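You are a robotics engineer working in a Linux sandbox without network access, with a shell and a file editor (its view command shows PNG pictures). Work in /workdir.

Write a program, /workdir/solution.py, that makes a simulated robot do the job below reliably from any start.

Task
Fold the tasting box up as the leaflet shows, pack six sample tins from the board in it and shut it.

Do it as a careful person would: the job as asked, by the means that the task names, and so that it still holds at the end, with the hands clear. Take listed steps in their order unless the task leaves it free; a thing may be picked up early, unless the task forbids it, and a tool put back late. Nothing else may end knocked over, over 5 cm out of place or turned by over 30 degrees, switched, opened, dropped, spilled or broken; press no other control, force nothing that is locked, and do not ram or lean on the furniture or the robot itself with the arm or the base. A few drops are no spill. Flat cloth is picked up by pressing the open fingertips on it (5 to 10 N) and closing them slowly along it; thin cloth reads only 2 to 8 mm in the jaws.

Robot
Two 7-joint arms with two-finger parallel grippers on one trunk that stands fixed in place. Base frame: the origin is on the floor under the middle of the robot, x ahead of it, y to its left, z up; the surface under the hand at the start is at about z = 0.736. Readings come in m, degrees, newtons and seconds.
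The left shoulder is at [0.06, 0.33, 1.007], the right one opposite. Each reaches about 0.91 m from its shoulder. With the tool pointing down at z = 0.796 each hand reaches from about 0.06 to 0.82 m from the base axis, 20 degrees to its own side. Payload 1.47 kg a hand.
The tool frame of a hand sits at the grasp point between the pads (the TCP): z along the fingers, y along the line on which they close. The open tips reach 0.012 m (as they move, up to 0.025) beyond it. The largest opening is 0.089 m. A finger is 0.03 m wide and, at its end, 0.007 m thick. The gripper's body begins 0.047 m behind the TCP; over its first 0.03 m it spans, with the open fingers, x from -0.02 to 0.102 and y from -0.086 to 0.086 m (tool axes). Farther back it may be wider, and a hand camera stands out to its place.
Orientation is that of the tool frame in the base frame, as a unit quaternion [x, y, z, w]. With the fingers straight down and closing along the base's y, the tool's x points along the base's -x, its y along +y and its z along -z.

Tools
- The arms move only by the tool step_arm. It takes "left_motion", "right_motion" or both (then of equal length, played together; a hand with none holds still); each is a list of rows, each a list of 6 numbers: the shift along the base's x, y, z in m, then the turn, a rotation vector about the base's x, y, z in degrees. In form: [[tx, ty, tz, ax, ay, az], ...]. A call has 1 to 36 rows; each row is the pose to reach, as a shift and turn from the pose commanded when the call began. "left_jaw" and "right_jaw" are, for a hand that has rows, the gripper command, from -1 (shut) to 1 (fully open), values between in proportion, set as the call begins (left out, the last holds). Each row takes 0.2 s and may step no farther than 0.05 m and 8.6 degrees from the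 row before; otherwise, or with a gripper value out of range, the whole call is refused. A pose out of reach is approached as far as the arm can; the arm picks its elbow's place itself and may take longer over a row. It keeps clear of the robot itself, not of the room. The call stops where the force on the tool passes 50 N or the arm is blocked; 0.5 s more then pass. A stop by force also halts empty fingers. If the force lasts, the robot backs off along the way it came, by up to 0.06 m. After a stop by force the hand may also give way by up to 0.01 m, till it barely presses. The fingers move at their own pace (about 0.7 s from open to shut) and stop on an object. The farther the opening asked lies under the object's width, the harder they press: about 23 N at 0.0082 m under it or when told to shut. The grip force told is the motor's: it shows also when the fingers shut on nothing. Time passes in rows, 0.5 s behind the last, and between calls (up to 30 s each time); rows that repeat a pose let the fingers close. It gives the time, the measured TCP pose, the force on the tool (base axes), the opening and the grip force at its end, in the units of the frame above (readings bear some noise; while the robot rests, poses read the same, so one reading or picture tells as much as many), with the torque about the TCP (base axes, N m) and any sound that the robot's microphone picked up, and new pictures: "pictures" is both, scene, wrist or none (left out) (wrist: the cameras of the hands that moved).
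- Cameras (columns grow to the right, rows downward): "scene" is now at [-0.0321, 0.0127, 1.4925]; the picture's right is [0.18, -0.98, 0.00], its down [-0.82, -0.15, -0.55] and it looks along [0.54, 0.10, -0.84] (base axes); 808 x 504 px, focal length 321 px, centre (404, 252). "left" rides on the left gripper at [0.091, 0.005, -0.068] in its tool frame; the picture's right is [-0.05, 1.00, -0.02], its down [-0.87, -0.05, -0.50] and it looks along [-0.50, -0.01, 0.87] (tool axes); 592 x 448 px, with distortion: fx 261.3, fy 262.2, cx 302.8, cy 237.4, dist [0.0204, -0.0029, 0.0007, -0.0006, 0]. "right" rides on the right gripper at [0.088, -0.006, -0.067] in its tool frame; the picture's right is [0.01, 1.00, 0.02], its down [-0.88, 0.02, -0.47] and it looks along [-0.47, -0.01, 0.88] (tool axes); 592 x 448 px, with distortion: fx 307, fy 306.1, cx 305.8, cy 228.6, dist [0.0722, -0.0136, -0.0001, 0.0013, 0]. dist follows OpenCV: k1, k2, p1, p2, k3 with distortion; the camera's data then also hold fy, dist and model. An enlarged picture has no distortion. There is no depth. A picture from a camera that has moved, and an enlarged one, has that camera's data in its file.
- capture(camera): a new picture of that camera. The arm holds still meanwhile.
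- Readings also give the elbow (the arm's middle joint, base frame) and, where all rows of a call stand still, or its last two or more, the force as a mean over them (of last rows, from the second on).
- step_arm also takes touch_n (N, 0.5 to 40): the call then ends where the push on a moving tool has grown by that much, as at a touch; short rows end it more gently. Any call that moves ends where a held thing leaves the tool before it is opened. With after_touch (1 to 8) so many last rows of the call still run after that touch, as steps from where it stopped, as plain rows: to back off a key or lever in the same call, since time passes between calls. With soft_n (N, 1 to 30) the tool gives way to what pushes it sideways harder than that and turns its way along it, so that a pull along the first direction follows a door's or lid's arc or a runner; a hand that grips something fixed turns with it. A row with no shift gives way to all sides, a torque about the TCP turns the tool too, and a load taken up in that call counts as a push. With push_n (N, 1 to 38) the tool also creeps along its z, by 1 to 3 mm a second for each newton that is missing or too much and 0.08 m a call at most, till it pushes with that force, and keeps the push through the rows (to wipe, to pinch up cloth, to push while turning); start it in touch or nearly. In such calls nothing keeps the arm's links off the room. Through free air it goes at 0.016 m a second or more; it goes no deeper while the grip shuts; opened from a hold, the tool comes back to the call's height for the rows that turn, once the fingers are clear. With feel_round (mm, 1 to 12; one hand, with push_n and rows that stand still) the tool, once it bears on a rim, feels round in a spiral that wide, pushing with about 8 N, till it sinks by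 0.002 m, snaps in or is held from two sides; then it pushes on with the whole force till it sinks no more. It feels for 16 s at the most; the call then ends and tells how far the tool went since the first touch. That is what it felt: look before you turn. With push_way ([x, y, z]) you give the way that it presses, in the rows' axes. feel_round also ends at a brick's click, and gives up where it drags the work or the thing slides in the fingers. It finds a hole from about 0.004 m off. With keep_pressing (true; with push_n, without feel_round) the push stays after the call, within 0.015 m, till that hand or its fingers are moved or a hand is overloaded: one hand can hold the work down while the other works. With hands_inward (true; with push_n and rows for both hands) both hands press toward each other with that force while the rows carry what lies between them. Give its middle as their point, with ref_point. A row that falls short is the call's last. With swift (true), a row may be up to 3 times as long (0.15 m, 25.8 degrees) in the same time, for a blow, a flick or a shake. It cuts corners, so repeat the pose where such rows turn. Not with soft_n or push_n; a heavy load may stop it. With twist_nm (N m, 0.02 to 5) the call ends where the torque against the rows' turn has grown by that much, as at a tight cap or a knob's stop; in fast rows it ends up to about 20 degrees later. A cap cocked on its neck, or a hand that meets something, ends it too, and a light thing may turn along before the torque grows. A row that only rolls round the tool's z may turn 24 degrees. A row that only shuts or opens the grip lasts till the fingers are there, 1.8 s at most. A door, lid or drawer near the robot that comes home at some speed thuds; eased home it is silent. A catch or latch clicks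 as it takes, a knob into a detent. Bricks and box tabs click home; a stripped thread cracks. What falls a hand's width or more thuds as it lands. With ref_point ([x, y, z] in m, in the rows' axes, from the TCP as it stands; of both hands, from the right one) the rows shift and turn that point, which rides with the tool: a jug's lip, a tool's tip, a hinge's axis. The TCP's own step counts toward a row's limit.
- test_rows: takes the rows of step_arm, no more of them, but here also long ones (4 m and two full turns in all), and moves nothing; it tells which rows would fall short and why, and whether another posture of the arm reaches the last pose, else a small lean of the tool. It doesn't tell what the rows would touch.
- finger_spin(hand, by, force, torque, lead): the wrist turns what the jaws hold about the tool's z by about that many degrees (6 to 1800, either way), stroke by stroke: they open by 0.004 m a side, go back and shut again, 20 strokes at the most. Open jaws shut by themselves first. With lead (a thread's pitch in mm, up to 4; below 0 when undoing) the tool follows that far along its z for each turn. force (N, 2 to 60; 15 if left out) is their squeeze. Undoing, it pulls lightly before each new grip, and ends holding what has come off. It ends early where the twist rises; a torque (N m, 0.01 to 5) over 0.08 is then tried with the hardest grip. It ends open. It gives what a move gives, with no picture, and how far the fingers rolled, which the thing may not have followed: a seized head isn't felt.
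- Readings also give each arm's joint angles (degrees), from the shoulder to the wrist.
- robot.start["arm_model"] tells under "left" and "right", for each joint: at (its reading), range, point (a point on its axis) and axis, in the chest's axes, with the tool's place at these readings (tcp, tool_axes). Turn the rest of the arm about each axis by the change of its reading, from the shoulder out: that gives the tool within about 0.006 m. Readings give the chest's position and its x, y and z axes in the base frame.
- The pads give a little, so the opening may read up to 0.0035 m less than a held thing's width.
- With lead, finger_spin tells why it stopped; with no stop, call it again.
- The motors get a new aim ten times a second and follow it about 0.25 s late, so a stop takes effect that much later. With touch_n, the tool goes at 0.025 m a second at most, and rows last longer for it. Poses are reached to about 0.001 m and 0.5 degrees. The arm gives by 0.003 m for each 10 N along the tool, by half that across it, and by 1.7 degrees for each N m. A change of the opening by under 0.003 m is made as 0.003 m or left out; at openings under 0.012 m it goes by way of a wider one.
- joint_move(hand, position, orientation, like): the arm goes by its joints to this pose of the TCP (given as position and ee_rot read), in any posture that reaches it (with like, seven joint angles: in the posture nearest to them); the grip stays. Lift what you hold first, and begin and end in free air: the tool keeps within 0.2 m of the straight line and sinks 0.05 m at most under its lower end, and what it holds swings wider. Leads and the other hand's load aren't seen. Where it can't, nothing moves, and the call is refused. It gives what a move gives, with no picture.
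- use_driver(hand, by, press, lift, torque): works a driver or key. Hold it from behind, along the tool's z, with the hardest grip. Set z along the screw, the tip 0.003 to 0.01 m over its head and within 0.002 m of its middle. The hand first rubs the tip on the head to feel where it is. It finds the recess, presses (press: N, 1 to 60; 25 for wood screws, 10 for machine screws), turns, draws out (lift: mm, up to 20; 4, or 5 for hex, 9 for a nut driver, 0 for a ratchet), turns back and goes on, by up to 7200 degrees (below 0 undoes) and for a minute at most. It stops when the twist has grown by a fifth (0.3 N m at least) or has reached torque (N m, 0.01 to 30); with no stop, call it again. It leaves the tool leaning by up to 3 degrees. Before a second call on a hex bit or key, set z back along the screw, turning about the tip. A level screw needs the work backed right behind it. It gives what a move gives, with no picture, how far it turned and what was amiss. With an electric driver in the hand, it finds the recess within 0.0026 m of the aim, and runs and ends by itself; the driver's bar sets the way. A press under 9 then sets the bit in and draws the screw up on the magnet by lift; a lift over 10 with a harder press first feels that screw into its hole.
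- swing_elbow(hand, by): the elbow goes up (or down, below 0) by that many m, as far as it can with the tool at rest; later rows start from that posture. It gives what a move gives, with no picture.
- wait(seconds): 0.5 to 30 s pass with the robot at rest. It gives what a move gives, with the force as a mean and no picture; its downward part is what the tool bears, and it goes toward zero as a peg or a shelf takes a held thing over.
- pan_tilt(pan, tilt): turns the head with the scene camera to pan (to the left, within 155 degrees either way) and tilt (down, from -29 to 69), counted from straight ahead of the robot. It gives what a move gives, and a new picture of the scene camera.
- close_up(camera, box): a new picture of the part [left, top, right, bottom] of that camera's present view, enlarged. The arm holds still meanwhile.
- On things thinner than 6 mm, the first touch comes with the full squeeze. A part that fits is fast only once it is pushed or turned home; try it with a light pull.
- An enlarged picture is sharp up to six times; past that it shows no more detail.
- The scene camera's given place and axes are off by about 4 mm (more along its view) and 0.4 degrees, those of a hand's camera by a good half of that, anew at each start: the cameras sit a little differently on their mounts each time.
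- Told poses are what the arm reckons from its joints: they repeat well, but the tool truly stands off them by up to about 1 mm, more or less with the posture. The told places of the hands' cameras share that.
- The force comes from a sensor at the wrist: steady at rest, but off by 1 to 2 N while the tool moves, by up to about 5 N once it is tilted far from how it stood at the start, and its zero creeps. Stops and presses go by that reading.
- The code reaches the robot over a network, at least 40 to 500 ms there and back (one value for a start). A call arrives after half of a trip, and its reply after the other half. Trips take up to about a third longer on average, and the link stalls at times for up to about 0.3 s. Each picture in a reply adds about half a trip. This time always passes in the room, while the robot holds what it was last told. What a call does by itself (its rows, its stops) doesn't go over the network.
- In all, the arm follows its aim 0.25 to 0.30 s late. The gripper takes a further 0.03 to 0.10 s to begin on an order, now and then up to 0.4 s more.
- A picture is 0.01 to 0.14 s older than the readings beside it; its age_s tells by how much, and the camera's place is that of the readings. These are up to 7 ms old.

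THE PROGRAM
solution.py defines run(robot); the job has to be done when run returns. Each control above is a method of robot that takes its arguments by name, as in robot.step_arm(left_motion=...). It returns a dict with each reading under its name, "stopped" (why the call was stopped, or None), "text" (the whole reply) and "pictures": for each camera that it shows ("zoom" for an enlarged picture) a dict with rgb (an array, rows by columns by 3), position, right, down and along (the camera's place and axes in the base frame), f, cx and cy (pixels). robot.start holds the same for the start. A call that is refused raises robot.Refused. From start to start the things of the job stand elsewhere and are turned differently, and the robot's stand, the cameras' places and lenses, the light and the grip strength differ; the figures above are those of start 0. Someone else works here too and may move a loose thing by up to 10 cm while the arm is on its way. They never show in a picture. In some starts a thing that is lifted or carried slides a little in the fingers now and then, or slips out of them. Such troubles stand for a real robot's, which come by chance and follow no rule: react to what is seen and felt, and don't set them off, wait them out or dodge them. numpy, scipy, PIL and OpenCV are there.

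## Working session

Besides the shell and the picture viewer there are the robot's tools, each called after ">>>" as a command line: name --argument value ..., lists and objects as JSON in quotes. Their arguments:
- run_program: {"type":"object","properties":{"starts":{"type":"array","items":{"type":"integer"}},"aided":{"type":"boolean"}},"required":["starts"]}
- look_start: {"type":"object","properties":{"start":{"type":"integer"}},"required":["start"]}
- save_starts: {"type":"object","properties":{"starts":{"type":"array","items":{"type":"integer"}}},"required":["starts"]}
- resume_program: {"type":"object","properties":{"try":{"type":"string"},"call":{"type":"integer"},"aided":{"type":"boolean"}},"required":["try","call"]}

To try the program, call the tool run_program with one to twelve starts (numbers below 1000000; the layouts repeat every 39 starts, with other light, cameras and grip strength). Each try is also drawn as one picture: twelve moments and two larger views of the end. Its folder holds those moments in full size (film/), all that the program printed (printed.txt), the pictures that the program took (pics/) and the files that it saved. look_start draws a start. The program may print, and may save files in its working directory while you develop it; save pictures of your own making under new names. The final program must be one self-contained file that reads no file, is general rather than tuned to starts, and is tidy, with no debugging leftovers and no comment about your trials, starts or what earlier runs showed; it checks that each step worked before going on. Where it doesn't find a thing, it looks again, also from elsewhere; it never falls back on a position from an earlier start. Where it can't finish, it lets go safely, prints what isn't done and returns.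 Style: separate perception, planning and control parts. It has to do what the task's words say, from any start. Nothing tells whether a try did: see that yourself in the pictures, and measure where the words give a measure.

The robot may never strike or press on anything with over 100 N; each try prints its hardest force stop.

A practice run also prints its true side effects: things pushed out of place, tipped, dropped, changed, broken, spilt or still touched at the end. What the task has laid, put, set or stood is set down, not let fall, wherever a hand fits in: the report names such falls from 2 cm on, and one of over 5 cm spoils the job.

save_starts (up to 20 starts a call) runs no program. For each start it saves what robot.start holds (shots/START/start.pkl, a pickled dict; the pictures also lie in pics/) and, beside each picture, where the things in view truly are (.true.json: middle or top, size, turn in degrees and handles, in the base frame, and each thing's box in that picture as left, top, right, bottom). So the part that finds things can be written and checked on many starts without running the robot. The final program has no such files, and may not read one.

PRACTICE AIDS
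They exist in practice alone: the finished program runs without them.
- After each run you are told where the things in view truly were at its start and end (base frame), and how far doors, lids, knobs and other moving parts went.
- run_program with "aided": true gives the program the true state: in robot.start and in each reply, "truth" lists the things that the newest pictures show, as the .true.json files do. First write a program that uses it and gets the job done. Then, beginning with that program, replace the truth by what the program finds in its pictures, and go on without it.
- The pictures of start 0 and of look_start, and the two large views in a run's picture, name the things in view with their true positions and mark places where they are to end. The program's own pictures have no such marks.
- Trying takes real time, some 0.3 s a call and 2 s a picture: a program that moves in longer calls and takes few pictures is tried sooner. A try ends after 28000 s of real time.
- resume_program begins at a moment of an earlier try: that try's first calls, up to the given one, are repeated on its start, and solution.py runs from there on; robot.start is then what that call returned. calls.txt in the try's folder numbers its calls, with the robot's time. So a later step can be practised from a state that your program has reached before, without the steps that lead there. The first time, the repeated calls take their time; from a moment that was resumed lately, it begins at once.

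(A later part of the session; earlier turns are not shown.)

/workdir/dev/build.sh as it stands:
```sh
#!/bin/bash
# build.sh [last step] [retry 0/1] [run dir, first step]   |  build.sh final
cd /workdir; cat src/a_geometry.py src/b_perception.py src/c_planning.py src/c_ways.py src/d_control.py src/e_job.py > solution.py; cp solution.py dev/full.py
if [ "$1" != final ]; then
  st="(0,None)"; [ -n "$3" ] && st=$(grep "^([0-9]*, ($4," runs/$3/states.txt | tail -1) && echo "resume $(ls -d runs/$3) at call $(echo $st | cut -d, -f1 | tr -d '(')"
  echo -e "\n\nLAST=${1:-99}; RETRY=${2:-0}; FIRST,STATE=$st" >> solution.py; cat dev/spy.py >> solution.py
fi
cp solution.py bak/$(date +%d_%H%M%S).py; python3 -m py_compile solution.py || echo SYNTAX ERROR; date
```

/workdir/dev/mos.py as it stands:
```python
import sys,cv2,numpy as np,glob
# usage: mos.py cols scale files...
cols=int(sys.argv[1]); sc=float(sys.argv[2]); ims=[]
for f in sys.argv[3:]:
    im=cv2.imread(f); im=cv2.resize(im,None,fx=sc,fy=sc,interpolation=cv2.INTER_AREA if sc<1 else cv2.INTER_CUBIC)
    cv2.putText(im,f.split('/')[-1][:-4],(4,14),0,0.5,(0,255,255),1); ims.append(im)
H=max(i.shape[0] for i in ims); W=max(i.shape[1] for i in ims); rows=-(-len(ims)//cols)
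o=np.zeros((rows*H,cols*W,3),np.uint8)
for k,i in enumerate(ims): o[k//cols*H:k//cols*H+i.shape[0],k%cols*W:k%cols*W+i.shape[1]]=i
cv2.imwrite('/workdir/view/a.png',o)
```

>>> run_program --starts '[126,129,130,132,133,134,135,136,137,139]'

```text
start 126: the program ran to its end; ended at 628 s after 398 calls; force stops 0; side effects: none; picture: runs/086_start126/film.png
truly, at the start (base frame, m): tasting box middle [0.517, 0.327, 0.733], turned -7.0 degrees; sample tin middle [0.549, 0.047, 0.753], turned 26.0 degrees; tasting box inside top [0.517, 0.328, 0.735], turned -7.0 degrees; sample tin middle [0.389, 0.023, 0.753], turned -173.0 degrees; sample tin middle [0.478, 0.022, 0.753], turned -175.0 degrees; sample tin middle [0.396, -0.061, 0.753], turned 10.0 degrees; sample tin middle [0.493, -0.044, 0.753], turned -140.0 degrees; sample tin middle [0.566, -0.055, 0.753], turned -145.0 degrees; tasting box left front ear middle [0.395, 0.246, 0.733], turned to -0.0 degrees (shut 90.0, open 0.0); tasting box wall top middle [0.501, 0.207, 0.733], turned to -0.0 degrees (shut 90.0, open 0.0); tasting box front wall middle [0.505, 0.234, 0.733], turned to -0.0 degrees (shut 90.0, open 0.0); tasting box inner wall middle [0.498, 0.18, 0.733], turned to 0.0 degrees (shut 90.0, open 0.0); tasting box left side middle [0.407, 0.341, 0.733], turned to 0.0 degrees (shut 90.0, open 0.0); board middle [0.478, -0.02, 0.737], turned -77.0 degrees; tasting box left back ear middle [0.419, 0.433, 0.733], turned to 0.0 degrees (shut 90.0, open 0.0); tasting box right front ear middle [0.614, 0.218, 0.733], turned to -0.0 degrees (shut 90.0, open 0.0)
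truly, at the end (base frame, m): tasting box middle [0.417, 0.184, 0.733], turned -9.0 degrees; sample tin middle [0.473, 0.206, 0.746], turned 22.0 degrees; tasting box inside top [0.417, 0.186, 0.735], turned -9.0 degrees; sample tin middle [0.372, 0.222, 0.746], turned -179.0 degrees; sample tin middle [0.422, 0.214, 0.746], turned -176.0 degrees; sample tin middle [0.463, 0.152, 0.746], turned -148.0 degrees; sample tin middle [0.364, 0.167, 0.746], turned -144.0 degrees; sample tin middle [0.413, 0.161, 0.746], turned 7.0 degrees; cone burr middle [0.579, -0.39, 0.746], turned -78.0 degrees; ring burr middle [0.533, -0.443, 0.741], turned -57.0 degrees; burr spring middle [0.577, -0.288, 0.738], turned -37.0 degrees; copper hopper middle [0.735, -0.403, 0.75], turned -37.0 degrees; tasting box right back ear middle [0.486, 0.24, 0.758], turned to 89.4 degrees (shut 90.0, open 0.0); tasting box back wall middle [0.428, 0.254, 0.758], turned to 87.3 degrees (shut 90.0, open 0.0); napkin middle [0.425, 0.8, 0.751], its own corners [[0.425, 0.797, 0.733], [0.474, 0.72, 0.747], [0.494, 0.784, 0.733], [0.337, 0.906, 0.763]], 25% lying open; tasting box left back ear middle [0.368, 0.259, 0.758], turned to 89.4 degrees (shut 90.0, open 0.0)
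truly, parts that move: tasting box left front ear turns from 90 (shut) to 0 (open) degrees: -0 at the start, -75.3 to 91.3 on the way, 89.6 at the end; tasting box wall top turns from 90 (shut) to 0 (open) degrees: -0 at the start, -0.1 to 98 on the way, 84.1 at the end; tasting box front wall turns from 90 (shut) to 0 (open) degrees: -0 at the start, -0.1 to 90.6 on the way, 89.4 at the end; tasting box inner wall turns from 90 (shut) to 0 (open) degrees: 0 at the start, 0 to 108.4 on the way, 95 at the end; tasting box left side turns from 90 (shut) to 0 (open) degrees: 0 at the start, 0 to 160 on the way, 89.4 at the end; tasting box left back ear turns from 90 (shut) to 0 (open) degrees: 0 at the start, -75.3 to 90 on the way, 89.4 at the end; tasting box right front ear turns from 90 (shut) to 0 (open) degrees: -0 at the start, -75.1 to 91.3 on the way, 89.6 at the end; tasting box lid turns from 90 (shut) to 0 (open) degrees: 0 at the start, -0.2 to 92.5 on the way, 92.2 at the end
The box is folded, packed and shut.

start 129: the program ran to its end; ended at 857 s after 424 calls; force stops 0; side effects: none; picture: runs/086_start129/film.png
truly, at the start (base frame, m): tasting box middle [0.536, 0.142, 0.744], turned 18.0 degrees; sample tin middle [0.498, -0.084, 0.762], turned -177.0 degrees; tasting box inside top [0.535, 0.144, 0.745], turned 18.0 degrees; sample tin middle [0.559, -0.081, 0.762], turned 153.0 degrees; sample tin middle [0.511, -0.171, 0.762], turned 170.0 degrees; sample tin middle [0.595, -0.128, 0.762], turned -71.0 degrees; sample tin middle [0.443, -0.167, 0.762], turned 57.0 degrees; sample tin middle [0.419, -0.079, 0.762], turned 17.0 degrees; tasting box left side middle [0.43, 0.108, 0.744], turned to -0.0 degrees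 (shut 90.0, open 0.0); tasting box left back ear middle [0.402, 0.196, 0.744], turned to 0.0 degrees (shut 90.0, open 0.0); tasting box back wall middle [0.507, 0.231, 0.744], turned to 0.0 degrees (shut 90.0, open 0.0); tasting box left front ear middle [0.459, 0.018, 0.744], turned to -0.0 degrees (shut 90.0, open 0.0); tasting box left lid wing middle [0.384, 0.287, 0.744], turned to 0.0 degrees (shut 90.0, open 0.0); tasting box front wall middle [0.564, 0.053, 0.744], turned to -0.0 degrees (shut 90.0, open 0.0); tasting box lid middle [0.48, 0.314, 0.744], turned to -0.0 degrees (shut 90.0, open 0.0); board middle [0.508, -0.115, 0.747], turned -90.0 degrees
truly, at the end (base frame, m): tasting box middle [0.484, 0.126, 0.744], turned -4.0 degrees; sample tin middle [0.538, 0.15, 0.756], turned 133.0 degrees; tasting box inside top [0.484, 0.128, 0.745], turned -4.0 degrees; sample tin middle [0.435, 0.161, 0.756], turned -177.0 degrees; sample tin middle [0.491, 0.151, 0.756], turned 18.0 degrees; sample tin middle [0.532, 0.099, 0.756], turned -70.0 degrees; sample tin middle [0.433, 0.104, 0.756], turned 58.0 degrees; sample tin middle [0.487, 0.097, 0.756], turned -149.0 degrees; burr spring middle [0.506, -0.389, 0.748], turned -66.0 degrees; ring burr middle [0.493, -0.484, 0.751], turned -130.0 degrees; cone burr middle [0.598, -0.517, 0.757], turned -58.0 degrees; copper hopper middle [0.767, -0.446, 0.761], turned -59.0 degrees; napkin middle [0.444, 0.702, 0.761], its own corners [[0.444, 0.7, 0.743], [0.491, 0.621, 0.758], [0.513, 0.684, 0.743], [0.358, 0.811, 0.773]], 25% lying open; board middle [0.521, -0.114, 0.747], turned -91.0 degrees; tasting box back wall middle [0.49, 0.196, 0.768], turned to 87.4 degrees (shut 90.0, open 0.0); tasting box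 right back ear middle [0.549, 0.188, 0.768], turned to 89.4 degrees (shut 90.0, open 0.0)
truly, parts that move: tasting box left side turns from 90 (shut) to 0 (open) degrees: -0 at the start, -0 to 159 on the way, 89.8 at the end; tasting box left back ear turns from 90 (shut) to 0 (open) degrees: 0 at the start, -72.2 to 90 on the way, 89.4 at the end; tasting box back wall turns from 90 (shut) to 0 (open) degrees: 0 at the start, -0.1 to 90.5 on the way, 87.4 at the end; tasting box left front ear turns from 90 (shut) to 0 (open) degrees: -0 at the start, -72.2 to 90.1 on the way, 89.6 at the end; tasting box left lid wing turns from 90 (shut) to 0 (open) degrees: 0 at the start, 0 to 159.2 on the way, 92.1 at the end; tasting box front wall turns from 90 (shut) to 0 (open) degrees: -0 at the start, -0 to 90.6 on the way, 89.4 at the end; tasting box lid turns from 90 (shut) to 0 (open) degrees: -0 at the start, -0 to 92.7 on the way, 92.6 at the end; tasting box lid flap turns from 90 (shut) to 0 (open) degrees: 0 at the start, 0 to 139.3 on the way, 87 at the end
The box is folded, packed and shut.

start 130: the program ran to its end; ended at 829 s after 422 calls; force stops 0; side effects: none; picture: runs/086_start130/film.png
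truly, at the start (base frame, m): tasting box middle [0.436, 0.176, 0.751], turned -83.0 degrees; sample tin middle [0.509, -0.175, 0.77], turned -141.0 degrees; tasting box inside top [0.438, 0.176, 0.752], turned -83.0 degrees; sample tin middle [0.432, -0.082, 0.77], turned -55.0 degrees; sample tin middle [0.381, -0.142, 0.77], turned -37.0 degrees; sample tin middle [0.522, -0.061, 0.77], turned -97.0 degrees; sample tin middle [0.383, -0.072, 0.77], turned -166.0 degrees; sample tin middle [0.435, -0.175, 0.77], turned -123.0 degrees; tasting box right side middle [0.449, 0.066, 0.751], turned to 0.0 degrees (shut 90.0, open 0.0); board middle [0.448, -0.117, 0.754], turned -88.0 degrees; tasting box back wall middle [0.529, 0.187, 0.751], turned to -0.0 degrees (shut 90.0, open 0.0); tasting box front wall middle [0.344, 0.165, 0.751], turned to -0.0 degrees (shut 90.0, open 0.0); tasting box right back ear middle [0.541, 0.077, 0.751], turned to 0.0 degrees (shut 90.0, open 0.0); tasting box right front ear middle [0.355, 0.055, 0.751], turned to -0.0 degrees (shut 90.0, open 0.0); tasting box wall top middle [0.317, 0.162, 0.751], turned to -0.0 degrees (shut 90.0, open 0.0); tasting box left side middle [0.424, 0.286, 0.751], turned to 0.0 degrees (shut 90.0, open 0.0)
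truly, at the end (base frame, m): tasting box middle [0.485, 0.13, 0.751], turned -4.0 degrees; sample tin middle [0.539, 0.156, 0.763], turned -96.0 degrees; tasting box inside top [0.485, 0.131, 0.752], turned -4.0 degrees; sample tin middle [0.436, 0.164, 0.763], turned 138.0 degrees; sample tin middle [0.486, 0.16, 0.763], turned -54.0 degrees; sample tin middle [0.534, 0.101, 0.763], turned -37.0 degrees; sample tin middle [0.432, 0.109, 0.763], turned -140.0 degrees; sample tin middle [0.483, 0.105, 0.763], turned -123.0 degrees; burr spring middle [0.508, -0.444, 0.755], turned -66.0 degrees; cone burr middle [0.618, -0.522, 0.764], turned -95.0 degrees; napkin middle [0.422, 0.669, 0.768], its own corners [[0.422, 0.667, 0.75], [0.471, 0.589, 0.765], [0.491, 0.653, 0.75], [0.335, 0.776, 0.78]], 25% lying open; ring burr middle [0.54, -0.57, 0.759], turned -72.0 degrees; copper hopper middle [0.701, -0.564, 0.768], turned -28.0 degrees; board middle [0.449, -0.117, 0.754], turned -88.0 degrees; tasting box back wall middle [0.49, 0.2, 0.775], turned to 87.3 degrees (shut 90.0, open 0.0); tasting box right back ear middle [0.549, 0.191, 0.775], turned to 89.4 degrees (shut 90.0, open 0.0)
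truly, parts that move: tasting box right side turns from 90 (shut) to 0 (open) degrees: 0 at the start, 0 to 159.8 on the way, 89.3 at the end; tasting box back wall turns from 90 (shut) to 0 (open) degrees: -0 at the start, -0.1 to 90.5 on the way, 87.3 at the end; tasting box front wall turns from 90 (shut) to 0 (open) degrees: -0 at the start, -0 to 90.6 on the way, 89.4 at the end; tasting box right back ear turns from 90 (shut) to 0 (open) degrees: 0 at the start, -74.9 to 90 on the way, 89.4 at the end; tasting box right front ear turns from 90 (shut) to 0 (open) degrees: -0 at the start, -75 to 93.7 on the way, 89.6 at the end; tasting box wall top turns from 90 (shut) to 0 (open) degrees: -0 at the start, -0.1 to 96.8 on the way, 85.5 at the end; tasting box left side turns from 90 (shut) to 0 (open) degrees: 0 at the start, 0 to 159.8 on the way, 89.4 at the end; tasting box left back ear turns from 90 (shut) to 0 (open) degrees: 0 at the start, -74.5 to 90 on the way, 89.4 at the end
a tin slipped out of the fingers; looking for it
The box is folded, packed and shut.

start 132: the program ran to its end; ended at 793 s after 410 calls; force stops 0; side effects: none; picture: runs/086_start132/film.png
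truly, at the start (base frame, m): tasting box middle [0.465, 0.139, 0.741], turned -35.0 degrees; sample tin middle [0.547, -0.159, 0.759], turned 83.0 degrees; tasting box inside top [0.465, 0.141, 0.742], turned -35.0 degrees; sample tin middle [0.5, -0.114, 0.759], turned 73.0 degrees; sample tin middle [0.554, -0.094, 0.759], turned 134.0 degrees; sample tin middle [0.408, -0.163, 0.759], turned 152.0 degrees; sample tin middle [0.467, -0.183, 0.759], turned 83.0 degrees; sample tin middle [0.44, -0.082, 0.759], turned -177.0 degrees; tasting box front wall middle [0.411, 0.063, 0.741], turned to -0.0 degrees (shut 90.0, open 0.0); tasting box wall top middle [0.396, 0.04, 0.741], turned to -0.0 degrees (shut 90.0, open 0.0); tasting box right side middle [0.555, 0.076, 0.741], turned to 0.0 degrees (shut 90.0, open 0.0); tasting box inner wall middle [0.38, 0.018, 0.741], turned to 0.0 degrees (shut 90.0, open 0.0); tasting box left side middle [0.374, 0.203, 0.741], turned to 0.0 degrees (shut 90.0, open 0.0); tasting box right front ear middle [0.501, -0.002, 0.741], turned to -0.0 degrees (shut 90.0, open 0.0); tasting box back wall middle [0.518, 0.216, 0.741], turned to -0.0 degrees (shut 90.0, open 0.0); tasting box left front ear middle [0.32, 0.125, 0.741], turned to -0.0 degrees (shut 90.0, open 0.0)
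truly, at the end (base frame, m): tasting box middle [0.483, 0.13, 0.741], turned -4.0 degrees; sample tin middle [0.538, 0.156, 0.752], turned -177.0 degrees; tasting box inside top [0.483, 0.131, 0.742], turned -4.0 degrees; sample tin middle [0.485, 0.16, 0.752], turned 74.0 degrees; sample tin middle [0.429, 0.11, 0.752], turned 153.0 degrees; sample tin middle [0.485, 0.102, 0.752], turned -45.0 degrees; burr spring middle [0.534, -0.453, 0.745], turned -98.0 degrees; cone burr middle [0.575, -0.482, 0.752], turned -36.0 degrees; napkin middle [0.459, 0.673, 0.758], its own corners [[0.459, 0.67, 0.74], [0.503, 0.59, 0.754], [0.527, 0.652, 0.74], [0.377, 0.784, 0.77]], 25% lying open; ring burr middle [0.46, -0.536, 0.748], turned -46.0 degrees; copper hopper middle [0.682, -0.553, 0.756], turned -130.0 degrees; board middle [0.499, -0.13, 0.744], turned -97.0 degrees; tasting box back wall middle [0.488, 0.2, 0.765], turned to 87.3 degrees (shut 90.0, open 0.0); tasting box right back ear middle [0.548, 0.191, 0.765], turned to 89.4 degrees (shut 90.0, open 0.0); tasting box left back ear middle [0.429, 0.2, 0.765], turned to 89.4 degrees (shut 90.0, open 0.0)
truly, parts that move: tasting box front wall turns from 90 (shut) to 0 (open) degrees: -0 at the start, -0 to 90.6 on the way, 89.4 at the end; tasting box wall top turns from 90 (shut) to 0 (open) degrees: -0 at the start, -0.1 to 98.1 on the way, 85.3 at the end; tasting box right side turns from 90 (shut) to 0 (open) degrees: 0 at the start, 0 to 159.8 on the way, 89.4 at the end; tasting box inner wall turns from 90 (shut) to 0 (open) degrees: 0 at the start, 0 to 109.8 on the way, 93.9 at the end; tasting box left side turns from 90 (shut) to 0 (open) degrees: 0 at the start, 0 to 159.8 on the way, 89.2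 at the end; tasting box right front ear turns from 90 (shut) to 0 (open) degrees: -0 at the start, -74.9 to 92.6 on the way, 89.6 at the end; tasting box back wall turns from 90 (shut) to 0 (open) degrees: -0 at the start, -0.1 to 90.5 on the way, 87.3 at the end; tasting box left front ear turns from 90 (shut) to 0 (open) degrees: -0 at the start, -74.8 to 92.6 on the way, 89.6 at the end
The box is folded, packed and shut.

start 133: the program ran to its end; ended at 773 s after 400 calls; force stops 0; side effects: none; picture: runs/086_start133/film.png
truly, at the start (base frame, m): tasting box middle [0.525, 0.181, 0.75], turned -62.0 degrees; sample tin middle [0.553, -0.201, 0.768], turned -3.0 degrees; tasting box inside top [0.526, 0.182, 0.751], turned -62.0 degrees; sample tin middle [0.587, -0.117, 0.768], turned 108.0 degrees; sample tin middle [0.7, -0.132, 0.768], turned 171.0 degrees; sample tin middle [0.666, -0.063, 0.768], turned -152.0 degrees; sample tin middle [0.625, -0.169, 0.768], turned -54.0 degrees; sample tin middle [0.532, -0.13, 0.768], turned -118.0 degrees; tasting box front wall middle [0.442, 0.137, 0.75], turned to -0.0 degrees (shut 90.0, open 0.0); tasting box wall top middle [0.418, 0.125, 0.75], turned to -0.0 degrees (shut 90.0, open 0.0); tasting box inner wall middle [0.394, 0.112, 0.75], turned to -0.0 degrees (shut 90.0, open 0.0); tasting box right front ear middle [0.493, 0.039, 0.75], turned to -0.0 degrees (shut 90.0, open 0.0); tasting box left front ear middle [0.389, 0.234, 0.75], turned to -0.0 degrees (shut 90.0, open 0.0); tasting box right side middle [0.577, 0.083, 0.75], turned to -0.0 degrees (shut 90.0, open 0.0); tasting box left side middle [0.473, 0.279, 0.75], turned to 0.0 degrees (shut 90.0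, open 0.0); tasting box back wall middle [0.607, 0.225, 0.75], turned to -0.0 degrees (shut 90.0, open 0.0)
truly, at the end (base frame, m): tasting box middle [0.487, 0.13, 0.75], turned -3.0 degrees; tasting box inside top [0.487, 0.132, 0.751], turned -3.0 degrees; sample tin middle [0.434, 0.163, 0.761], turned 70.0 degrees; burr spring middle [0.667, -0.449, 0.754], turned -90.0 degrees; napkin middle [0.446, 0.675, 0.767], its own corners [[0.447, 0.673, 0.749], [0.505, 0.603, 0.763], [0.517, 0.669, 0.749], [0.344, 0.769, 0.779]], 25% lying open; ring burr middle [0.76, -0.445, 0.757], turned -30.0 degrees; board middle [0.613, -0.15, 0.753], turned -66.0 degrees; cone burr middle [0.849, -0.512, 0.761], turned -130.0 degrees; tasting box back wall middle [0.491, 0.2, 0.774], turned to 87.3 degrees (shut 90.0, open 0.0); tasting box right back ear middle [0.55, 0.193, 0.774], turned to 89.4 degrees (shut 90.0, open 0.0); tasting box left back ear middle [0.431, 0.2, 0.774], turned to 89.4 degrees (shut 90.0, open 0.0)
truly, parts that move: tasting box front wall turns from 90 (shut) to 0 (open) degrees: -0 at the start, -0 to 90.6 on the way, 89.4 at the end; tasting box wall top turns from 90 (shut) to 0 (open) degrees: -0 at the start, -0 to 98.2 on the way, 86.2 at the end; tasting box inner wall turns from 90 (shut) to 0 (open) degrees: -0 at the start, -0 to 108.4 on the way, 92.9 at the end; tasting box right front ear turns from 90 (shut) to 0 (open) degrees: -0 at the start, -74.9 to 93 on the way, 89.6 at the end; tasting box left front ear turns from 90 (shut) to 0 (open) degrees: -0 at the start, -74.6 to 92.8 on the way, 89.6 at the end; tasting box right side turns from 90 (shut) to 0 (open) degrees: -0 at the start, -0 to 159.7 on the way, 89.7 at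 the end; tasting box left side turns from 90 (shut) to 0 (open) degrees: 0 at the start, 0 to 159.7 on the way, 89.4 at the end; tasting box back wall turns from 90 (shut) to 0 (open) degrees: -0 at the start, -0.1 to 90.5 on the way, 87.3 at the end
The box is folded, packed and shut.

start 134: the program ran to its end; ended at 655 s after 393 calls; force stops 0; side effects: none; picture: runs/086_start134/film.png
truly, at the start (base frame, m): tasting box middle [0.501, 0.084, 0.74], turned -85.0 degrees; sample tin middle [0.51, -0.141, 0.759], turned -31.0 degrees; tasting box inside top [0.503, 0.084, 0.741], turned -85.0 degrees; sample tin middle [0.615, -0.201, 0.759], turned 136.0 degrees; sample tin middle [0.614, -0.107, 0.759], turned -89.0 degrees; sample tin middle [0.449, -0.199, 0.759], turned 122.0 degrees; sample tin middle [0.524, -0.21, 0.759], turned -144.0 degrees; sample tin middle [0.454, -0.116, 0.759], turned 71.0 degrees; tasting box front wall middle [0.408, 0.075, 0.74], turned to -0.0 degrees (shut 90.0, open 0.0); tasting box left front ear middle [0.397, 0.185, 0.74], turned to -0.0 degrees (shut 90.0, open 0.0); tasting box left side middle [0.492, 0.194, 0.74], turned to 0.0 degrees (shut 90.0, open 0.0); tasting box wall top middle [0.381, 0.073, 0.74], turned to -0.0 degrees (shut 90.0, open 0.0); tasting box inner wall middle [0.354, 0.071, 0.74], turned to 0.0 degrees (shut 90.0, open 0.0); tasting box back wall middle [0.594, 0.092, 0.74], turned to -0.0 degrees (shut 90.0, open 0.0); tasting box left back ear middle [0.584, 0.202, 0.74], turned to 0.0 degrees (shut 90.0, open 0.0); tasting box right front ear middle [0.416, -0.035, 0.74], turned to -0.0 degrees (shut 90.0, open 0.0)
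truly, at the end (base frame, m): tasting box middle [0.491, 0.149, 0.74], turned -22.0 degrees; tasting box inside top [0.491, 0.15, 0.741], turned -22.0 degrees; sample tin middle [0.454, 0.196, 0.752], turned 54.0 degrees; sample tin middle [0.502, 0.178, 0.752], turned -48.0 degrees; sample tin middle [0.528, 0.108, 0.752], turned 118.0 degrees; sample tin middle [0.435, 0.145, 0.752], turned -161.0 degrees; sample tin middle [0.48, 0.127, 0.752], turned 105.0 degrees; burr spring middle [0.545, -0.471, 0.745], turned -101.0 degrees; napkin middle [0.43, 0.626, 0.758], its own corners [[0.431, 0.623, 0.739], [0.481, 0.548, 0.754], [0.5, 0.611, 0.739], [0.339, 0.73, 0.769]], 25% lying open; ring burr middle [0.604, -0.6, 0.748], turned -47.0 degrees; copper hopper middle [0.783, -0.485, 0.756], turned -33.0 degrees; board middle [0.527, -0.163, 0.744], turned -84.0 degrees; cone burr middle [0.697, -0.601, 0.753], turned -48.0 degrees; tasting box left back ear middle [0.46, 0.233, 0.764], turned to 89.5 degrees (shut 90.0, open 0.0); tasting box back wall middle [0.517, 0.213, 0.764], turned to 88.6 degrees (shut 90.0, open 0.0); tasting box right back ear middle [0.571, 0.187, 0.764], turned to 89.5 degrees (shut 90.0, open 0.0)
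truly, parts that move: tasting box front wall turns from 90 (shut) to 0 (open) degrees: -0 at the start, -0 to 90.6 on the way, 89.4 at the end; tasting box left front ear turns from 90 (shut) to 0 (open) degrees: -0 at the start, -74.3 to 93.9 on the way, 89.6 at the end; tasting box left side turns from 90 (shut) to 0 (open) degrees: 0 at the start, 0 to 159.6 on the way, 89.4 at the end; tasting box wall top turns from 90 (shut) to 0 (open) degrees: -0 at the start, -0.1 to 96.4 on the way, 87.7 at the end; tasting box inner wall turns from 90 (shut) to 0 (open) degrees: 0 at the start, 0 to 109.2 on the way, 91.4 at the end; tasting box back wall turns from 90 (shut) to 0 (open) degrees: -0 at the start, -0.1 to 90.5 on the way, 88.6 at the end; tasting box left back ear turns from 90 (shut) to 0 (open) degrees: 0 at the start, -74.2 to 90 on the way, 89.5 at the end; tasting box right front ear turns from 90 (shut) to 0 (open) degrees: -0 at the start, -74.7 to 93.9 on the way, 89.6 at the end
The box is folded, packed and shut.

start 135: the program ran to its end; ended at 654 s after 401 calls; force stops 0; side effects: none; picture: runs/086_start135/film.png
truly, at the start (base frame, m): tasting box middle [0.545, 0.224, 0.748], turned -22.0 degrees; sample tin middle [0.522, -0.025, 0.767], turned -119.0 degrees; tasting box inside top [0.545, 0.225, 0.75], turned -22.0 degrees; sample tin middle [0.541, -0.141, 0.767], turned -60.0 degrees; sample tin middle [0.491, -0.088, 0.767], turned 31.0 degrees; sample tin middle [0.422, 0.023, 0.767], turned 158.0 degrees; sample tin middle [0.401, -0.083, 0.767], turned 174.0 degrees; sample tin middle [0.592, -0.032, 0.767], turned -42.0 degrees; board middle [0.497, -0.059, 0.752], turned -113.0 degrees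; tasting box left front ear middle [0.406, 0.178, 0.748], turned to -0.0 degrees (shut 90.0, open 0.0); tasting box wall top middle [0.499, 0.112, 0.748], turned to -0.0 degrees (shut 90.0, open 0.0); tasting box front wall middle [0.509, 0.137, 0.748], turned to -0.0 degrees (shut 90.0, open 0.0); tasting box inner wall middle [0.489, 0.087, 0.748], turned to 0.0 degrees (shut 90.0, open 0.0); tasting box left side middle [0.442, 0.266, 0.748], turned to 0.0 degrees (shut 90.0, open 0.0); burr spring middle [0.482, -0.373, 0.753], turned -47.0 degrees; tasting box right front ear middle [0.611, 0.094, 0.748], turned to -0.0 degrees (shut 90.0, open 0.0)
truly, at the end (base frame, m): tasting box middle [0.429, 0.181, 0.748], turned -15.0 degrees; sample tin middle [0.487, 0.197, 0.76], turned 148.0 degrees; tasting box inside top [0.43, 0.182, 0.75], turned -15.0 degrees; sample tin middle [0.387, 0.223, 0.76], turned -119.0 degrees; sample tin middle [0.472, 0.145, 0.76], turned 21.0 degrees; sample tin middle [0.373, 0.171, 0.76], turned 165.0 degrees; sample tin middle [0.424, 0.157, 0.76], turned -69.0 degrees; ring burr middle [0.536, -0.417, 0.756], turned -43.0 degrees; copper hopper middle [0.677, -0.379, 0.764], turned -75.0 degrees; cone burr middle [0.59, -0.476, 0.76], turned -143.0 degrees; burr spring middle [0.482, -0.373, 0.753], turned -47.0 degrees; napkin middle [0.515, 0.757, 0.766], its own corners [[0.515, 0.755, 0.747], [0.556, 0.673, 0.762], [0.582, 0.734, 0.747], [0.437, 0.871, 0.778]], 25% lying open; tasting box back wall middle [0.447, 0.249, 0.773], turned to 87.3 degrees (shut 90.0, open 0.0); tasting box right back ear middle [0.504, 0.229, 0.773], turned to 89.4 degrees (shut 90.0, open 0.0); tasting box left back ear middle [0.389,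 0.26, 0.772], turned to 89.4 degrees (shut 90.0, open 0.0); tasting box lid middle [0.431, 0.188, 0.797], turned to 92.3 degrees (shut 90.0, open 0.0)
truly, parts that move: tasting box left front ear turns from 90 (shut) to 0 (open) degrees: -0 at the start, -74.9 to 95.7 on the way, 89.6 at the end; tasting box wall top turns from 90 (shut) to 0 (open) degrees: -0 at the start, -0.1 to 97.3 on the way, 84.4 at the end; tasting box front wall turns from 90 (shut) to 0 (open) degrees: -0 at the start, -0 to 90.7 on the way, 89.4 at the end; tasting box inner wall turns from 90 (shut) to 0 (open) degrees: 0 at the start, 0 to 110.1 on the way, 94.7 at the end; tasting box left side turns from 90 (shut) to 0 (open) degrees: 0 at the start, 0 to 159.9 on the way, 89.7 at the end; tasting box right front ear turns from 90 (shut) to 0 (open) degrees: -0 at the start, -76 to 95.7 on the way, 89.6 at the end; tasting box left lid wing turns from 90 (shut) to 0 (open) degrees: 0 at the start, 0 to 159.4 on the way, 90.9 at the end; tasting box lid flap turns from 90 (shut) to 0 (open) degrees: 0 at the start, 0 to 139 on the way, 87.3 at the end
The box is folded, packed and shut.

start 136: the program ran to its end; ended at 842 s after 400 calls; force stops 0; side effects: none; picture: runs/086_start136/film.png
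truly, at the start (base frame, m): tasting box middle [0.565, 0.154, 0.747], turned -95.0 degrees; sample tin middle [0.501, -0.126, 0.766], turned -119.0 degrees; tasting box inside top [0.567, 0.153, 0.749], turned -95.0 degrees; sample tin middle [0.571, -0.184, 0.766], turned 55.0 degrees; sample tin middle [0.661, -0.12, 0.766], turned 168.0 degrees; sample tin middle [0.51, -0.066, 0.766], turned -92.0 degrees; sample tin middle [0.588, -0.086, 0.766], turned 150.0 degrees; sample tin middle [0.673, -0.182, 0.766], turned -140.0 degrees; tasting box wall top middle [0.445, 0.163, 0.747], turned to -0.0 degrees (shut 90.0, open 0.0); tasting box front wall middle [0.472, 0.161, 0.747], turned to -0.0 degrees (shut 90.0, open 0.0); tasting box inner wall middle [0.418, 0.165, 0.747], turned to 0.0 degrees (shut 90.0, open 0.0); tasting box right front ear middle [0.461, 0.051, 0.747], turned to -0.0 degrees (shut 90.0, open 0.0); tasting box right side middle [0.556, 0.043, 0.747], turned to 0.0 degrees (shut 90.0, open 0.0); tasting box left front ear middle [0.479, 0.271, 0.747], turned to -0.0 degrees (shut 90.0, open 0.0); tasting box left side middle [0.574, 0.264, 0.747], turned to 0.0 degrees (shut 90.0, open 0.0); tasting box back wall middle [0.658, 0.146, 0.747], turned to -0.0 degrees (shut 90.0, open 0.0)
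truly, at the end (base frame, m): tasting box middle [0.502, 0.114, 0.747], turned -4.0 degrees; sample tin middle [0.555, 0.14, 0.758], turned -72.0 degrees; tasting box inside top [0.502, 0.116, 0.749], turned -4.0 degrees; sample tin middle [0.55, 0.086, 0.758], turned -118.0 degrees; sample tin middle [0.5, 0.089, 0.758], turned 56.0 degrees; burr spring middle [0.61, -0.44, 0.752], turned -56.0 degrees; napkin middle [0.544, 0.648, 0.765], its own corners [[0.544, 0.646, 0.746], [0.589, 0.566, 0.761], [0.612, 0.628, 0.746], [0.461, 0.758, 0.776]], 25% lying open; ring burr middle [0.653, -0.557, 0.754], turned -134.0 degrees; cone burr middle [0.721, -0.56, 0.76], turned -101.0 degrees; board middle [0.596, -0.131, 0.751], turned -103.0 degrees; copper hopper middle [0.852, -0.546, 0.763], turned -68.0 degrees; tasting box back wall middle [0.508, 0.184, 0.771], turned to 87.3 degrees (shut 90.0, open 0.0); tasting box right back ear middle [0.567, 0.175, 0.771], turned to 89.4 degrees (shut 90.0, open 0.0); tasting box left back ear middle [0.448, 0.184, 0.771], turned to 89.4 degrees (shut 90.0, open 0.0)
truly, parts that move: tasting box wall top turns from 90 (shut) to 0 (open) degrees: -0 at the start, -0 to 97.2 on the way, 83.7 at the end; tasting box front wall turns from 90 (shut) to 0 (open) degrees: -0 at the start, -0 to 90.5 on the way, 89.4 at the end; tasting box inner wall turns from 90 (shut) to 0 (open) degrees: 0 at the start, 0 to 109.1 on the way, 95.3 at the end; tasting box right front ear turns from 90 (shut) to 0 (open) degrees: -0 at the start, -74.7 to 93.7 on the way, 89.6 at the end; tasting box right side turns from 90 (shut) to 0 (open) degrees: 0 at the start, 0 to 159.7 on the way, 89.1 at the end; tasting box left front ear turns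 from 90 (shut) to 0 (open) degrees: -0 at the start, -75.5 to 94.6 on the way, 89.6 at the end; tasting box left side turns from 90 (shut) to 0 (open) degrees: 0 at the start, 0 to 160 on the way, 89.8 at the end; tasting box back wall turns from 90 (shut) to 0 (open) degrees: -0 at the start, -0.3 to 90.5 on the way, 87.3 at the end
The box is folded, packed and shut.

start 137: the program ran to its end; ended at 695 s after 430 calls; force stops 0; side effects: none; picture: runs/086_start137/film.png
truly, at the start (base frame, m): tasting box middle [0.675, 0.059, 0.737], turned 35.0 degrees; sample tin middle [0.681, -0.26, 0.756], turned 55.0 degrees; tasting box inside top [0.674, 0.061, 0.738], turned 35.0 degrees; sample tin middle [0.636, -0.194, 0.756], turned -47.0 degrees; sample tin middle [0.581, -0.21, 0.756], turned -104.0 degrees; sample tin middle [0.505, -0.275, 0.756], turned -4.0 degrees; sample tin middle [0.617, -0.261, 0.756], turned -129.0 degrees; sample tin middle [0.476, -0.209, 0.756], turned -17.0 degrees; tasting box left lid wing middle [0.487, 0.153, 0.737], turned to 0.0 degrees (shut 90.0, open 0.0); tasting box left back ear middle [0.531, 0.072, 0.737], turned to 0.0 degrees (shut 90.0, open 0.0); tasting box lid middle [0.571, 0.208, 0.737], turned to 0.0 degrees (shut 90.0, open 0.0); tasting box back wall middle [0.621, 0.136, 0.737], turned to -0.0 degrees (shut 90.0, open 0.0); board middle [0.589, -0.237, 0.74], turned -75.0 degrees; tasting box left side middle [0.584, -0.004, 0.737], turned to 0.0 degrees (shut 90.0, open 0.0); tasting box lid flap middle [0.523, 0.276, 0.737], turned to 0.0 degrees (shut 90.0, open 0.0); tasting box right lid wing middle [0.651, 0.267, 0.737], turned to 0.0 degrees (shut 90.0, open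 0.0)
truly, at the end (base frame, m): tasting box middle [0.519, 0.09, 0.737], turned -5.0 degrees; sample tin middle [0.571, 0.116, 0.749], turned -117.0 degrees; tasting box inside top [0.519, 0.091, 0.738], turned -5.0 degrees; sample tin middle [0.47, 0.123, 0.749], turned -103.0 degrees; sample tin middle [0.519, 0.12, 0.749], turned -16.0 degrees; sample tin middle [0.567, 0.062, 0.749], turned 34.0 degrees; sample tin middle [0.466, 0.068, 0.749], turned -129.0 degrees; napkin middle [0.543, 0.616, 0.754], its own corners [[0.543, 0.613, 0.736], [0.588, 0.534, 0.751], [0.611, 0.597, 0.736], [0.459, 0.725, 0.766]], 25% lying open; burr spring middle [0.621, -0.499, 0.741], turned -58.0 degrees; board middle [0.589, -0.237, 0.74], turned -75.0 degrees; copper hopper middle [0.782, -0.495, 0.752], turned -90.0 degrees; cone burr middle [0.674, -0.596, 0.748], turned -75.0 degrees; ring burr middle [0.568, -0.632, 0.745], turned -143.0 degrees
truly, parts that move: tasting box left lid wing turns from 90 (shut) to 0 (open) degrees: 0 at the start, 0 to 159.9 on the way, 91.3 at the end; tasting box left back ear turns from 90 (shut) to 0 (open) degrees: 0 at the start, -74.7 to 90 on the way, 89.4 at the end; tasting box lid turns from 90 (shut) to 0 (open) degrees: 0 at the start, -0.1 to 92.5 on the way, 92.3 at the end; tasting box back wall turns from 90 (shut) to 0 (open) degrees: -0 at the start, -0.1 to 90.5 on the way, 87.3 at the end; tasting box left side turns from 90 (shut) to 0 (open) degrees: 0 at the start, 0 to 159.8 on the way, 89.5 at the end; tasting box lid flap turns from 90 (shut) to 0 (open) degrees: 0 at the start, 0 to 138.8 on the way, 87.3 at the end; tasting box right lid wing turns from 90 (shut) to 0 (open) degrees: 0 at the start, 0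 to 158.8 on the way, 90.3 at the end; tasting box left front ear turns from 90 (shut) to 0 (open) degrees: -0 at the start, -74.7 to 93.4 on the way, 89.6 at the end
The box is folded, packed and shut.

start 139: the program ran to its end; ended at 554 s after 302 calls; force stops 0; side effects: none; picture: runs/086_start139/film.png
truly, at the start (base frame, m): tasting box middle [0.419, 0.236, 0.745], turned -94.0 degrees; sample tin middle [0.389, 0.051, 0.764], turned -117.0 degrees; tasting box inside top [0.421, 0.236, 0.746], turned -94.0 degrees; sample tin middle [0.537, 0.011, 0.764], turned 153.0 degrees; sample tin middle [0.355, -0.047, 0.764], turned -120.0 degrees; sample tin middle [0.505, -0.092, 0.764], turned -77.0 degrees; sample tin middle [0.406, -0.047, 0.764], turned 88.0 degrees; sample tin middle [0.429, 0.012, 0.764], turned -89.0 degrees; board middle [0.441, -0.017, 0.749], turned -107.0 degrees; tasting box left side middle [0.427, 0.346, 0.745], turned to 0.0 degrees (shut 90.0, open 0.0); tasting box front wall middle [0.326, 0.242, 0.745], turned to -0.0 degrees (shut 90.0, open 0.0); tasting box back wall middle [0.512, 0.229, 0.745], turned to -0.0 degrees (shut 90.0, open 0.0); tasting box wall top middle [0.299, 0.244, 0.745], turned to -0.0 degrees (shut 90.0, open 0.0); burr spring middle [0.549, -0.327, 0.749], turned -26.0 degrees; tasting box right back ear middle [0.504, 0.119, 0.745], turned to 0.0 degrees (shut 90.0, open 0.0); tasting box left front ear middle [0.333, 0.353, 0.745], turned to -0.0 degrees (shut 90.0, open 0.0)
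truly, at the end (base frame, m): tasting box middle [0.438, 0.315, 0.745], turned -18.0 degrees; sample tin middle [0.389, 0.051, 0.764], turned -117.0 degrees; tasting box inside top [0.439, 0.317, 0.746], turned -18.0 degrees; sample tin middle [0.537, 0.011, 0.764], turned 153.0 degrees; sample tin middle [0.355, -0.047, 0.764], turned -120.0 degrees; sample tin middle [0.505, -0.092, 0.764], turned -77.0 degrees; sample tin middle [0.406, -0.047, 0.764], turned 88.0 degrees; sample tin middle [0.429, 0.012, 0.764], turned -89.0 degrees; tasting box inner wall middle [0.414, 0.243, 0.796], turned to 54.2 degrees (shut 90.0, open 0.0); tasting box wall top middle [0.407, 0.221, 0.785], turned to 57.1 degrees (shut 90.0, open 0.0); tasting box front wall middle [0.411, 0.235, 0.763], turned to 49.3 degrees (shut 90.0, open 0.0); tasting box left front ear middle [0.363, 0.27, 0.769], turned to 87.5 degrees (shut 90.0, open 0.0); tasting box right front ear middle [0.471, 0.234, 0.769], turned to 87.6 degrees (shut 90.0, open 0.0); tasting box left side middle [0.356, 0.343, 0.769], turned to 90.4 degrees (shut 90.0, open 0.0); tasting box right side middle [0.52, 0.288, 0.769], turned to 90.5 degrees (shut 90.0, open 0.0); tasting box left back ear middle [0.403, 0.399, 0.769], turned to 83.8 degrees (shut 90.0, open 0.0)
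truly, parts that move: tasting box left side turns from 90 (shut) to 0 (open) degrees: 0 at the start, 0 to 159.8 on the way, 90.4 at the end; tasting box front wall turns from 90 (shut) to 0 (open) degrees: -0 at the start, -0 to 90.6 on the way, 49.3 at the end; tasting box back wall turns from 90 (shut) to 0 (open) degrees: -0 at the start, -0 to 0.8 on the way, 0 at the end; tasting box wall top turns from 90 (shut) to 0 (open) degrees: -0 at the start, -0 to 97.3 on the way, 57.1 at the end; tasting box right back ear turns from 90 (shut) to 0 (open) degrees: 0 at the start, -75.5 to 83.7 on the way, 83.4 at the end; tasting box left front ear turns from 90 (shut) to 0 (open) degrees: -0 at the start, -74.6 to 93.2 on the way, 87.5 at the end; tasting box left back ear turns from 90 (shut) to 0 (open) degrees: 0 at the start, -74.6 to 84.1 on the way, 83.8 at the end; tasting box right side turns from 90 (shut) to 0 (open) degrees: 0 at the start, 0 to 160 on the way, 90.5 at the end
the tabs did not click into their slots; trying again
the tabs did not click into their slots; trying again
the tabs did not click into their slots; trying again
Gave up: the front wall is not between the fingers. Not done: folding the box, packing the tins, shutting the lid.
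```

```bash
cd /workdir; ls runs/086_start139/pics/*.png | tail -42 | xargs -n1 basename | xargs; sed -n 185,302p runs/086_start139/calls.txt | awk '{printf "%s:%s%s ",$1,$2,substr($4,1,2)}'
```

```text
172_zoom.png 175_zoom.png 178_zoom.png 182_zoom.png 187_zoom.png 192_zoom.png 196_zoom.png 203_zoom.png 208_zoom.png 209_zoom.png 210_zoom.png 226_zoom.png 228_zoom.png 234_zoom.png 239_zoom.png 244_zoom.png 250_zoom.png 256_scene.png 257_zoom.png 260_zoom.png 263_zoom.png 264_zoom.png 266_zoom.png 268_zoom.png 274_zoom.png 279_zoom.png 284_zoom.png 290_zoom.png 296_scene.png 297_zoom.png 300_zoom.png 303_zoom.png 304_zoom.png 306_zoom.png 308_zoom.png 313_zoom.png 319_zoom.png 324_zoom.png 329_zoom.png 336_scene.png 337_zoom.png 339_zoom.png
185:369.4st 186:371.5st 187:374.4st 188:375.9st 189:377.3st 190:379.1st 191:379.4cl 192:381.3st 193:381.6cl 194:383.2st 195:386.4st 196:387.5st 197:388.5st 198:388.8cl 199:390.4st 200:394.2st 201:395.2st 202:396.6st 203:397.0cl 204:398.5st 205:402.2st 206:404.0st 207:406.0st 208:406.4cl 209:407.8st 210:411.4st 211:412.7st 212:415.1st 213:415.4cl 214:417.1st 215:418.3st 216:419.9st 217:421.8st 218:424.2st 219:424.5ca 220:425.2cl 221:428.1st 222:429.9st 223:430.2cl 224:432.9st 225:434.7st 226:435.1cl 227:435.6cl 228:436.8st 229:437.1cl 230:439.7st 231:440.0cl 232:442.4st 233:445.6st 234:446.7st 235:447.7st 236:448.0cl 237:449.5st 238:453.3st 239:454.4st 240:456.2st 241:456.5cl 242:458.8st 243:462.4st 244:463.4st 245:464.9st 246:465.2cl 247:466.6st 248:470.2st 249:471.6st 250:474.1st 251:474.4cl 252:476.0st 253:477.2st 254:479.1st 255:480.9st 256:483.4st 257:483.7ca 258:484.4cl 259:487.2st 260:489.0st 261:489.3cl 262:491.9st 263:493.8st 264:494.1cl 265:494.6cl 266:495.8st 267:496.1cl 268:497.9st 269:498.3cl 270:499.7st 271:503.0st 272:504.2st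 273:505.2st 274:505.6cl 275:507.0st 276:510.9st 277:511.9st 278:513.1st 279:513.4cl 280:515.0st 281:518.6st 282:519.7st 283:521.7st 284:522.1cl 285:523.5st 286:527.2st 287:528.4st 288:530.1st 289:530.4cl 290:532.0st 291:533.3st 292:534.9st 293:536.7st 294:540.0st 295:540.3ca 296:541.0cl 297:545.4st 298:545.8cl 299:548.2st 300:550.1st 301:551.6st 302:553.5st 
```

```bash
cd /workdir && dev/build.sh 11 0
```

```text
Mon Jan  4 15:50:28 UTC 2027
```

>>> run_program --starts '[139]' --aided true

```text
start 139: the program ran to its end; ended at 392 s after 203 calls; force stops 0; side effects: taster is still touched; taster roll is still touched; picture: runs/087_start139/film.png
truly, at the start (base frame, m): tasting box middle [0.419, 0.236, 0.745], turned -94.0 degrees; sample tin middle [0.389, 0.051, 0.764], turned -117.0 degrees; tasting box inside top [0.421, 0.236, 0.746], turned -94.0 degrees; sample tin middle [0.537, 0.011, 0.764], turned 153.0 degrees; sample tin middle [0.355, -0.047, 0.764], turned -120.0 degrees; sample tin middle [0.505, -0.092, 0.764], turned -77.0 degrees; sample tin middle [0.406, -0.047, 0.764], turned 88.0 degrees; sample tin middle [0.429, 0.012, 0.764], turned -89.0 degrees; board middle [0.441, -0.017, 0.749], turned -107.0 degrees; tasting box left side middle [0.427, 0.346, 0.745], turned to 0.0 degrees (shut 90.0, open 0.0); tasting box front wall middle [0.326, 0.242, 0.745], turned to -0.0 degrees (shut 90.0, open 0.0); tasting box back wall middle [0.512, 0.229, 0.745], turned to -0.0 degrees (shut 90.0, open 0.0); tasting box wall top middle [0.299, 0.244, 0.745], turned to -0.0 degrees (shut 90.0, open 0.0); burr spring middle [0.549, -0.327, 0.749], turned -26.0 degrees; tasting box right back ear middle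 [0.504, 0.119, 0.745], turned to 0.0 degrees (shut 90.0, open 0.0); tasting box left front ear middle [0.333, 0.353, 0.745], turned to -0.0 degrees (shut 90.0, open 0.0)
truly, at the end (base frame, m): tasting box middle [0.449, 0.296, 0.745], turned -20.0 degrees; sample tin middle [0.389, 0.051, 0.764], turned -117.0 degrees; tasting box inside top [0.45, 0.298, 0.746], turned -20.0 degrees; sample tin middle [0.537, 0.011, 0.764], turned 153.0 degrees; sample tin middle [0.355, -0.047, 0.764], turned -120.0 degrees; sample tin middle [0.505, -0.092, 0.764], turned -77.0 degrees; sample tin middle [0.406, -0.047, 0.764], turned 88.0 degrees; sample tin middle [0.429, 0.012, 0.764], turned -89.0 degrees; tasting box wall top middle [0.426, 0.235, 0.793], turned to 82.4 degrees (shut 90.0, open 0.0); tasting box back wall middle [0.481, 0.384, 0.745], turned to 0.0 degrees (shut 90.0, open 0.0); tasting box inner wall middle [0.428, 0.238, 0.77], turned to 96.7 degrees (shut 90.0, open 0.0); tasting box front wall middle [0.425, 0.232, 0.769], turned to 90.6 degrees (shut 90.0, open 0.0); tasting box left back ear middle [0.417, 0.381, 0.769], turned to 83.5 degrees (shut 90.0, open 0.0); tasting box right back ear middle [0.529, 0.34, 0.769], turned to 83.6 degrees (shut 90.0, open 0.0); tasting box left front ear middle [0.373, 0.255, 0.769], turned to 90.1 degrees (shut 90.0, open 0.0); tasting box right front ear middle [0.48, 0.215, 0.769], turned to 90.1 degrees (shut 90.0, open 0.0)
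truly, parts that move: tasting box left side turns from 90 (shut) to 0 (open) degrees: 0 at the start, 0 to 159.9 on the way, 87.7 at the end; tasting box front wall turns from 90 (shut) to 0 (open) degrees: -0 at the start, -0 to 90.6 on the way, 90.6 at the end; tasting box back wall turns from 90 (shut) to 0 (open) degrees: -0 at the start, -0 to 0.2 on the way, 0 at the end; tasting box wall top turns from 90 (shut) to 0 (open) degrees: -0 at the start, -0.1 to 97.3 on the way, 82.4 at the end; tasting box right back ear turns from 90 (shut) to 0 (open) degrees: 0 at the start, -75.6 to 83.7 on the way, 83.6 at the end; tasting box left front ear turns from 90 (shut) to 0 (open) degrees: -0 at the start, -74.9 to 92.6 on the way, 90.1 at the end; tasting box left back ear turns from 90 (shut) to 0 (open) degrees: 0 at the start, -74.9 to 83.5 on the way, 83.5 at the end; tasting box right side turns from 90 (shut) to 0 (open) degrees: 0 at the start, 0 to 160 on the way, 87.1 at the end
done
Ls=88 fw=91 bw=0 top=82 Rbe=84 Lfe=90 Lbe=84 Rs=87 Lw=0 Rfe=90 in=97 lid=-0 tuck=0 Rw=0
```

```bash
cd /workdir && python3 dev/mos.py 4 0.48 $(for n in 203 210 226 228 234 250 257 264; do echo runs/086_start139/pics/${n}_zoom.png; done); sed -n 165,192p runs/086_start139/calls.txt | awk '{printf "%s:%s%s ",$1,$2,substr($4,1,2)}'; echo; sed -n '/STEP 10/,$p' runs/087_start139/log.txt | cut -c1-170
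```

```text
165:321.0st 166:322.4st 167:324.9st 168:327.7st 169:330.3st 170:330.6cl 171:336.8st 172:339.1st 173:340.3st 174:342.5st 175:342.8cl 176:343.3cl 177:343.7cl 178:346.2st 179:352.7st 180:354.3st 181:356.0st 182:357.6st 183:360.7st 184:366.5wa 185:369.4st 186:371.5st 187:374.4st 188:375.9st 189:377.3st 190:379.1st 191:379.4cl 192:381.3st 
184 351s STEP 10 lock_front_wall 
185 351s   angle {'front wall': 41, 'rim': 6, 'inner wall': 15} 
186 351s   fit [447.9 295.4 69.9] q1.00 err[-1.1 -0.6 0.3 -0.1] 
187 354s   R[-171.3 8.6 110.9] F[-0.1 -0.6 0.3] g34  
188 361s   R[-59.7 9.6 35.1] F[1.3 -0.3 7.0] g35   fw=90 top=76 Lfe=93 Rfe=94 in=33
189 362s   R[-62.5 9.8 29.8] F[0.9 -0.2 6.6] g35   fw=87 top=94 Lfe=90 Rfe=90 in=31
190 364s   R[-62.5 9.9 29.4] F[1.3 -0.9 6.9] g35   top=95
191 366s   R[-62.5 9.7 28.8] F[1.4 -0.8 7.1] g35   top=97
192 369s   R[-50.8 10.1 7.9] F[2.8 -0.1 1.6] g41   fw=88 top=97 in=41
193 375s   L[41.0 -0.2 4.2] F[-0.5 1.1 35.0] g0 R[-50.9 10.1 7.9] F[2.9 -0.1 1.5] g41  
194 378s   R[-64.7 9.8 5.1] F[2.0 -2.0 -2.7] g9   fw=90 top=71 in=109
195 380s   R[-69.4 11.5 11.4] F[0.9 -0.8 0.8] g20   top=78 in=100
196 382s   R[-65.6 11.7 5.3] F[-0.1 -0.4 0.2] g20 > heard: click, click  top=81 in=98
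197 384s   R[-67.3 11.5 7.0] F[0.1 -0.7 0.1] g32  
198 385s   R[-67.9 11.3 65.6] F[0.0 -0.6 0.2] g32  
199 386s   R[-61.3 9.3 66.6] F[0.3 -0.8 0.3] g0  
200 386s   fit [448.4 295.7 69.9] q1.00 err[-0.6 -0.3 0.3 -0.1] 
201 388s   R[-62.5 11.0 55.3] F[0.1 -0.7 0.3] g0  
202 391s   R[-61.1 10.4 51.6] F[-5.2 1.2 12.7] g0   top=82 in=97
202 391s SAY done 
202 391s END 
202 391s SAY Ls=88 fw=91 bw=0 top=82 Rbe=84 Lfe=90 Lbe=84 Rs=87 Lw=0 Rfe=90 in=97 lid=-0 tuck=0 Rw=0 
```

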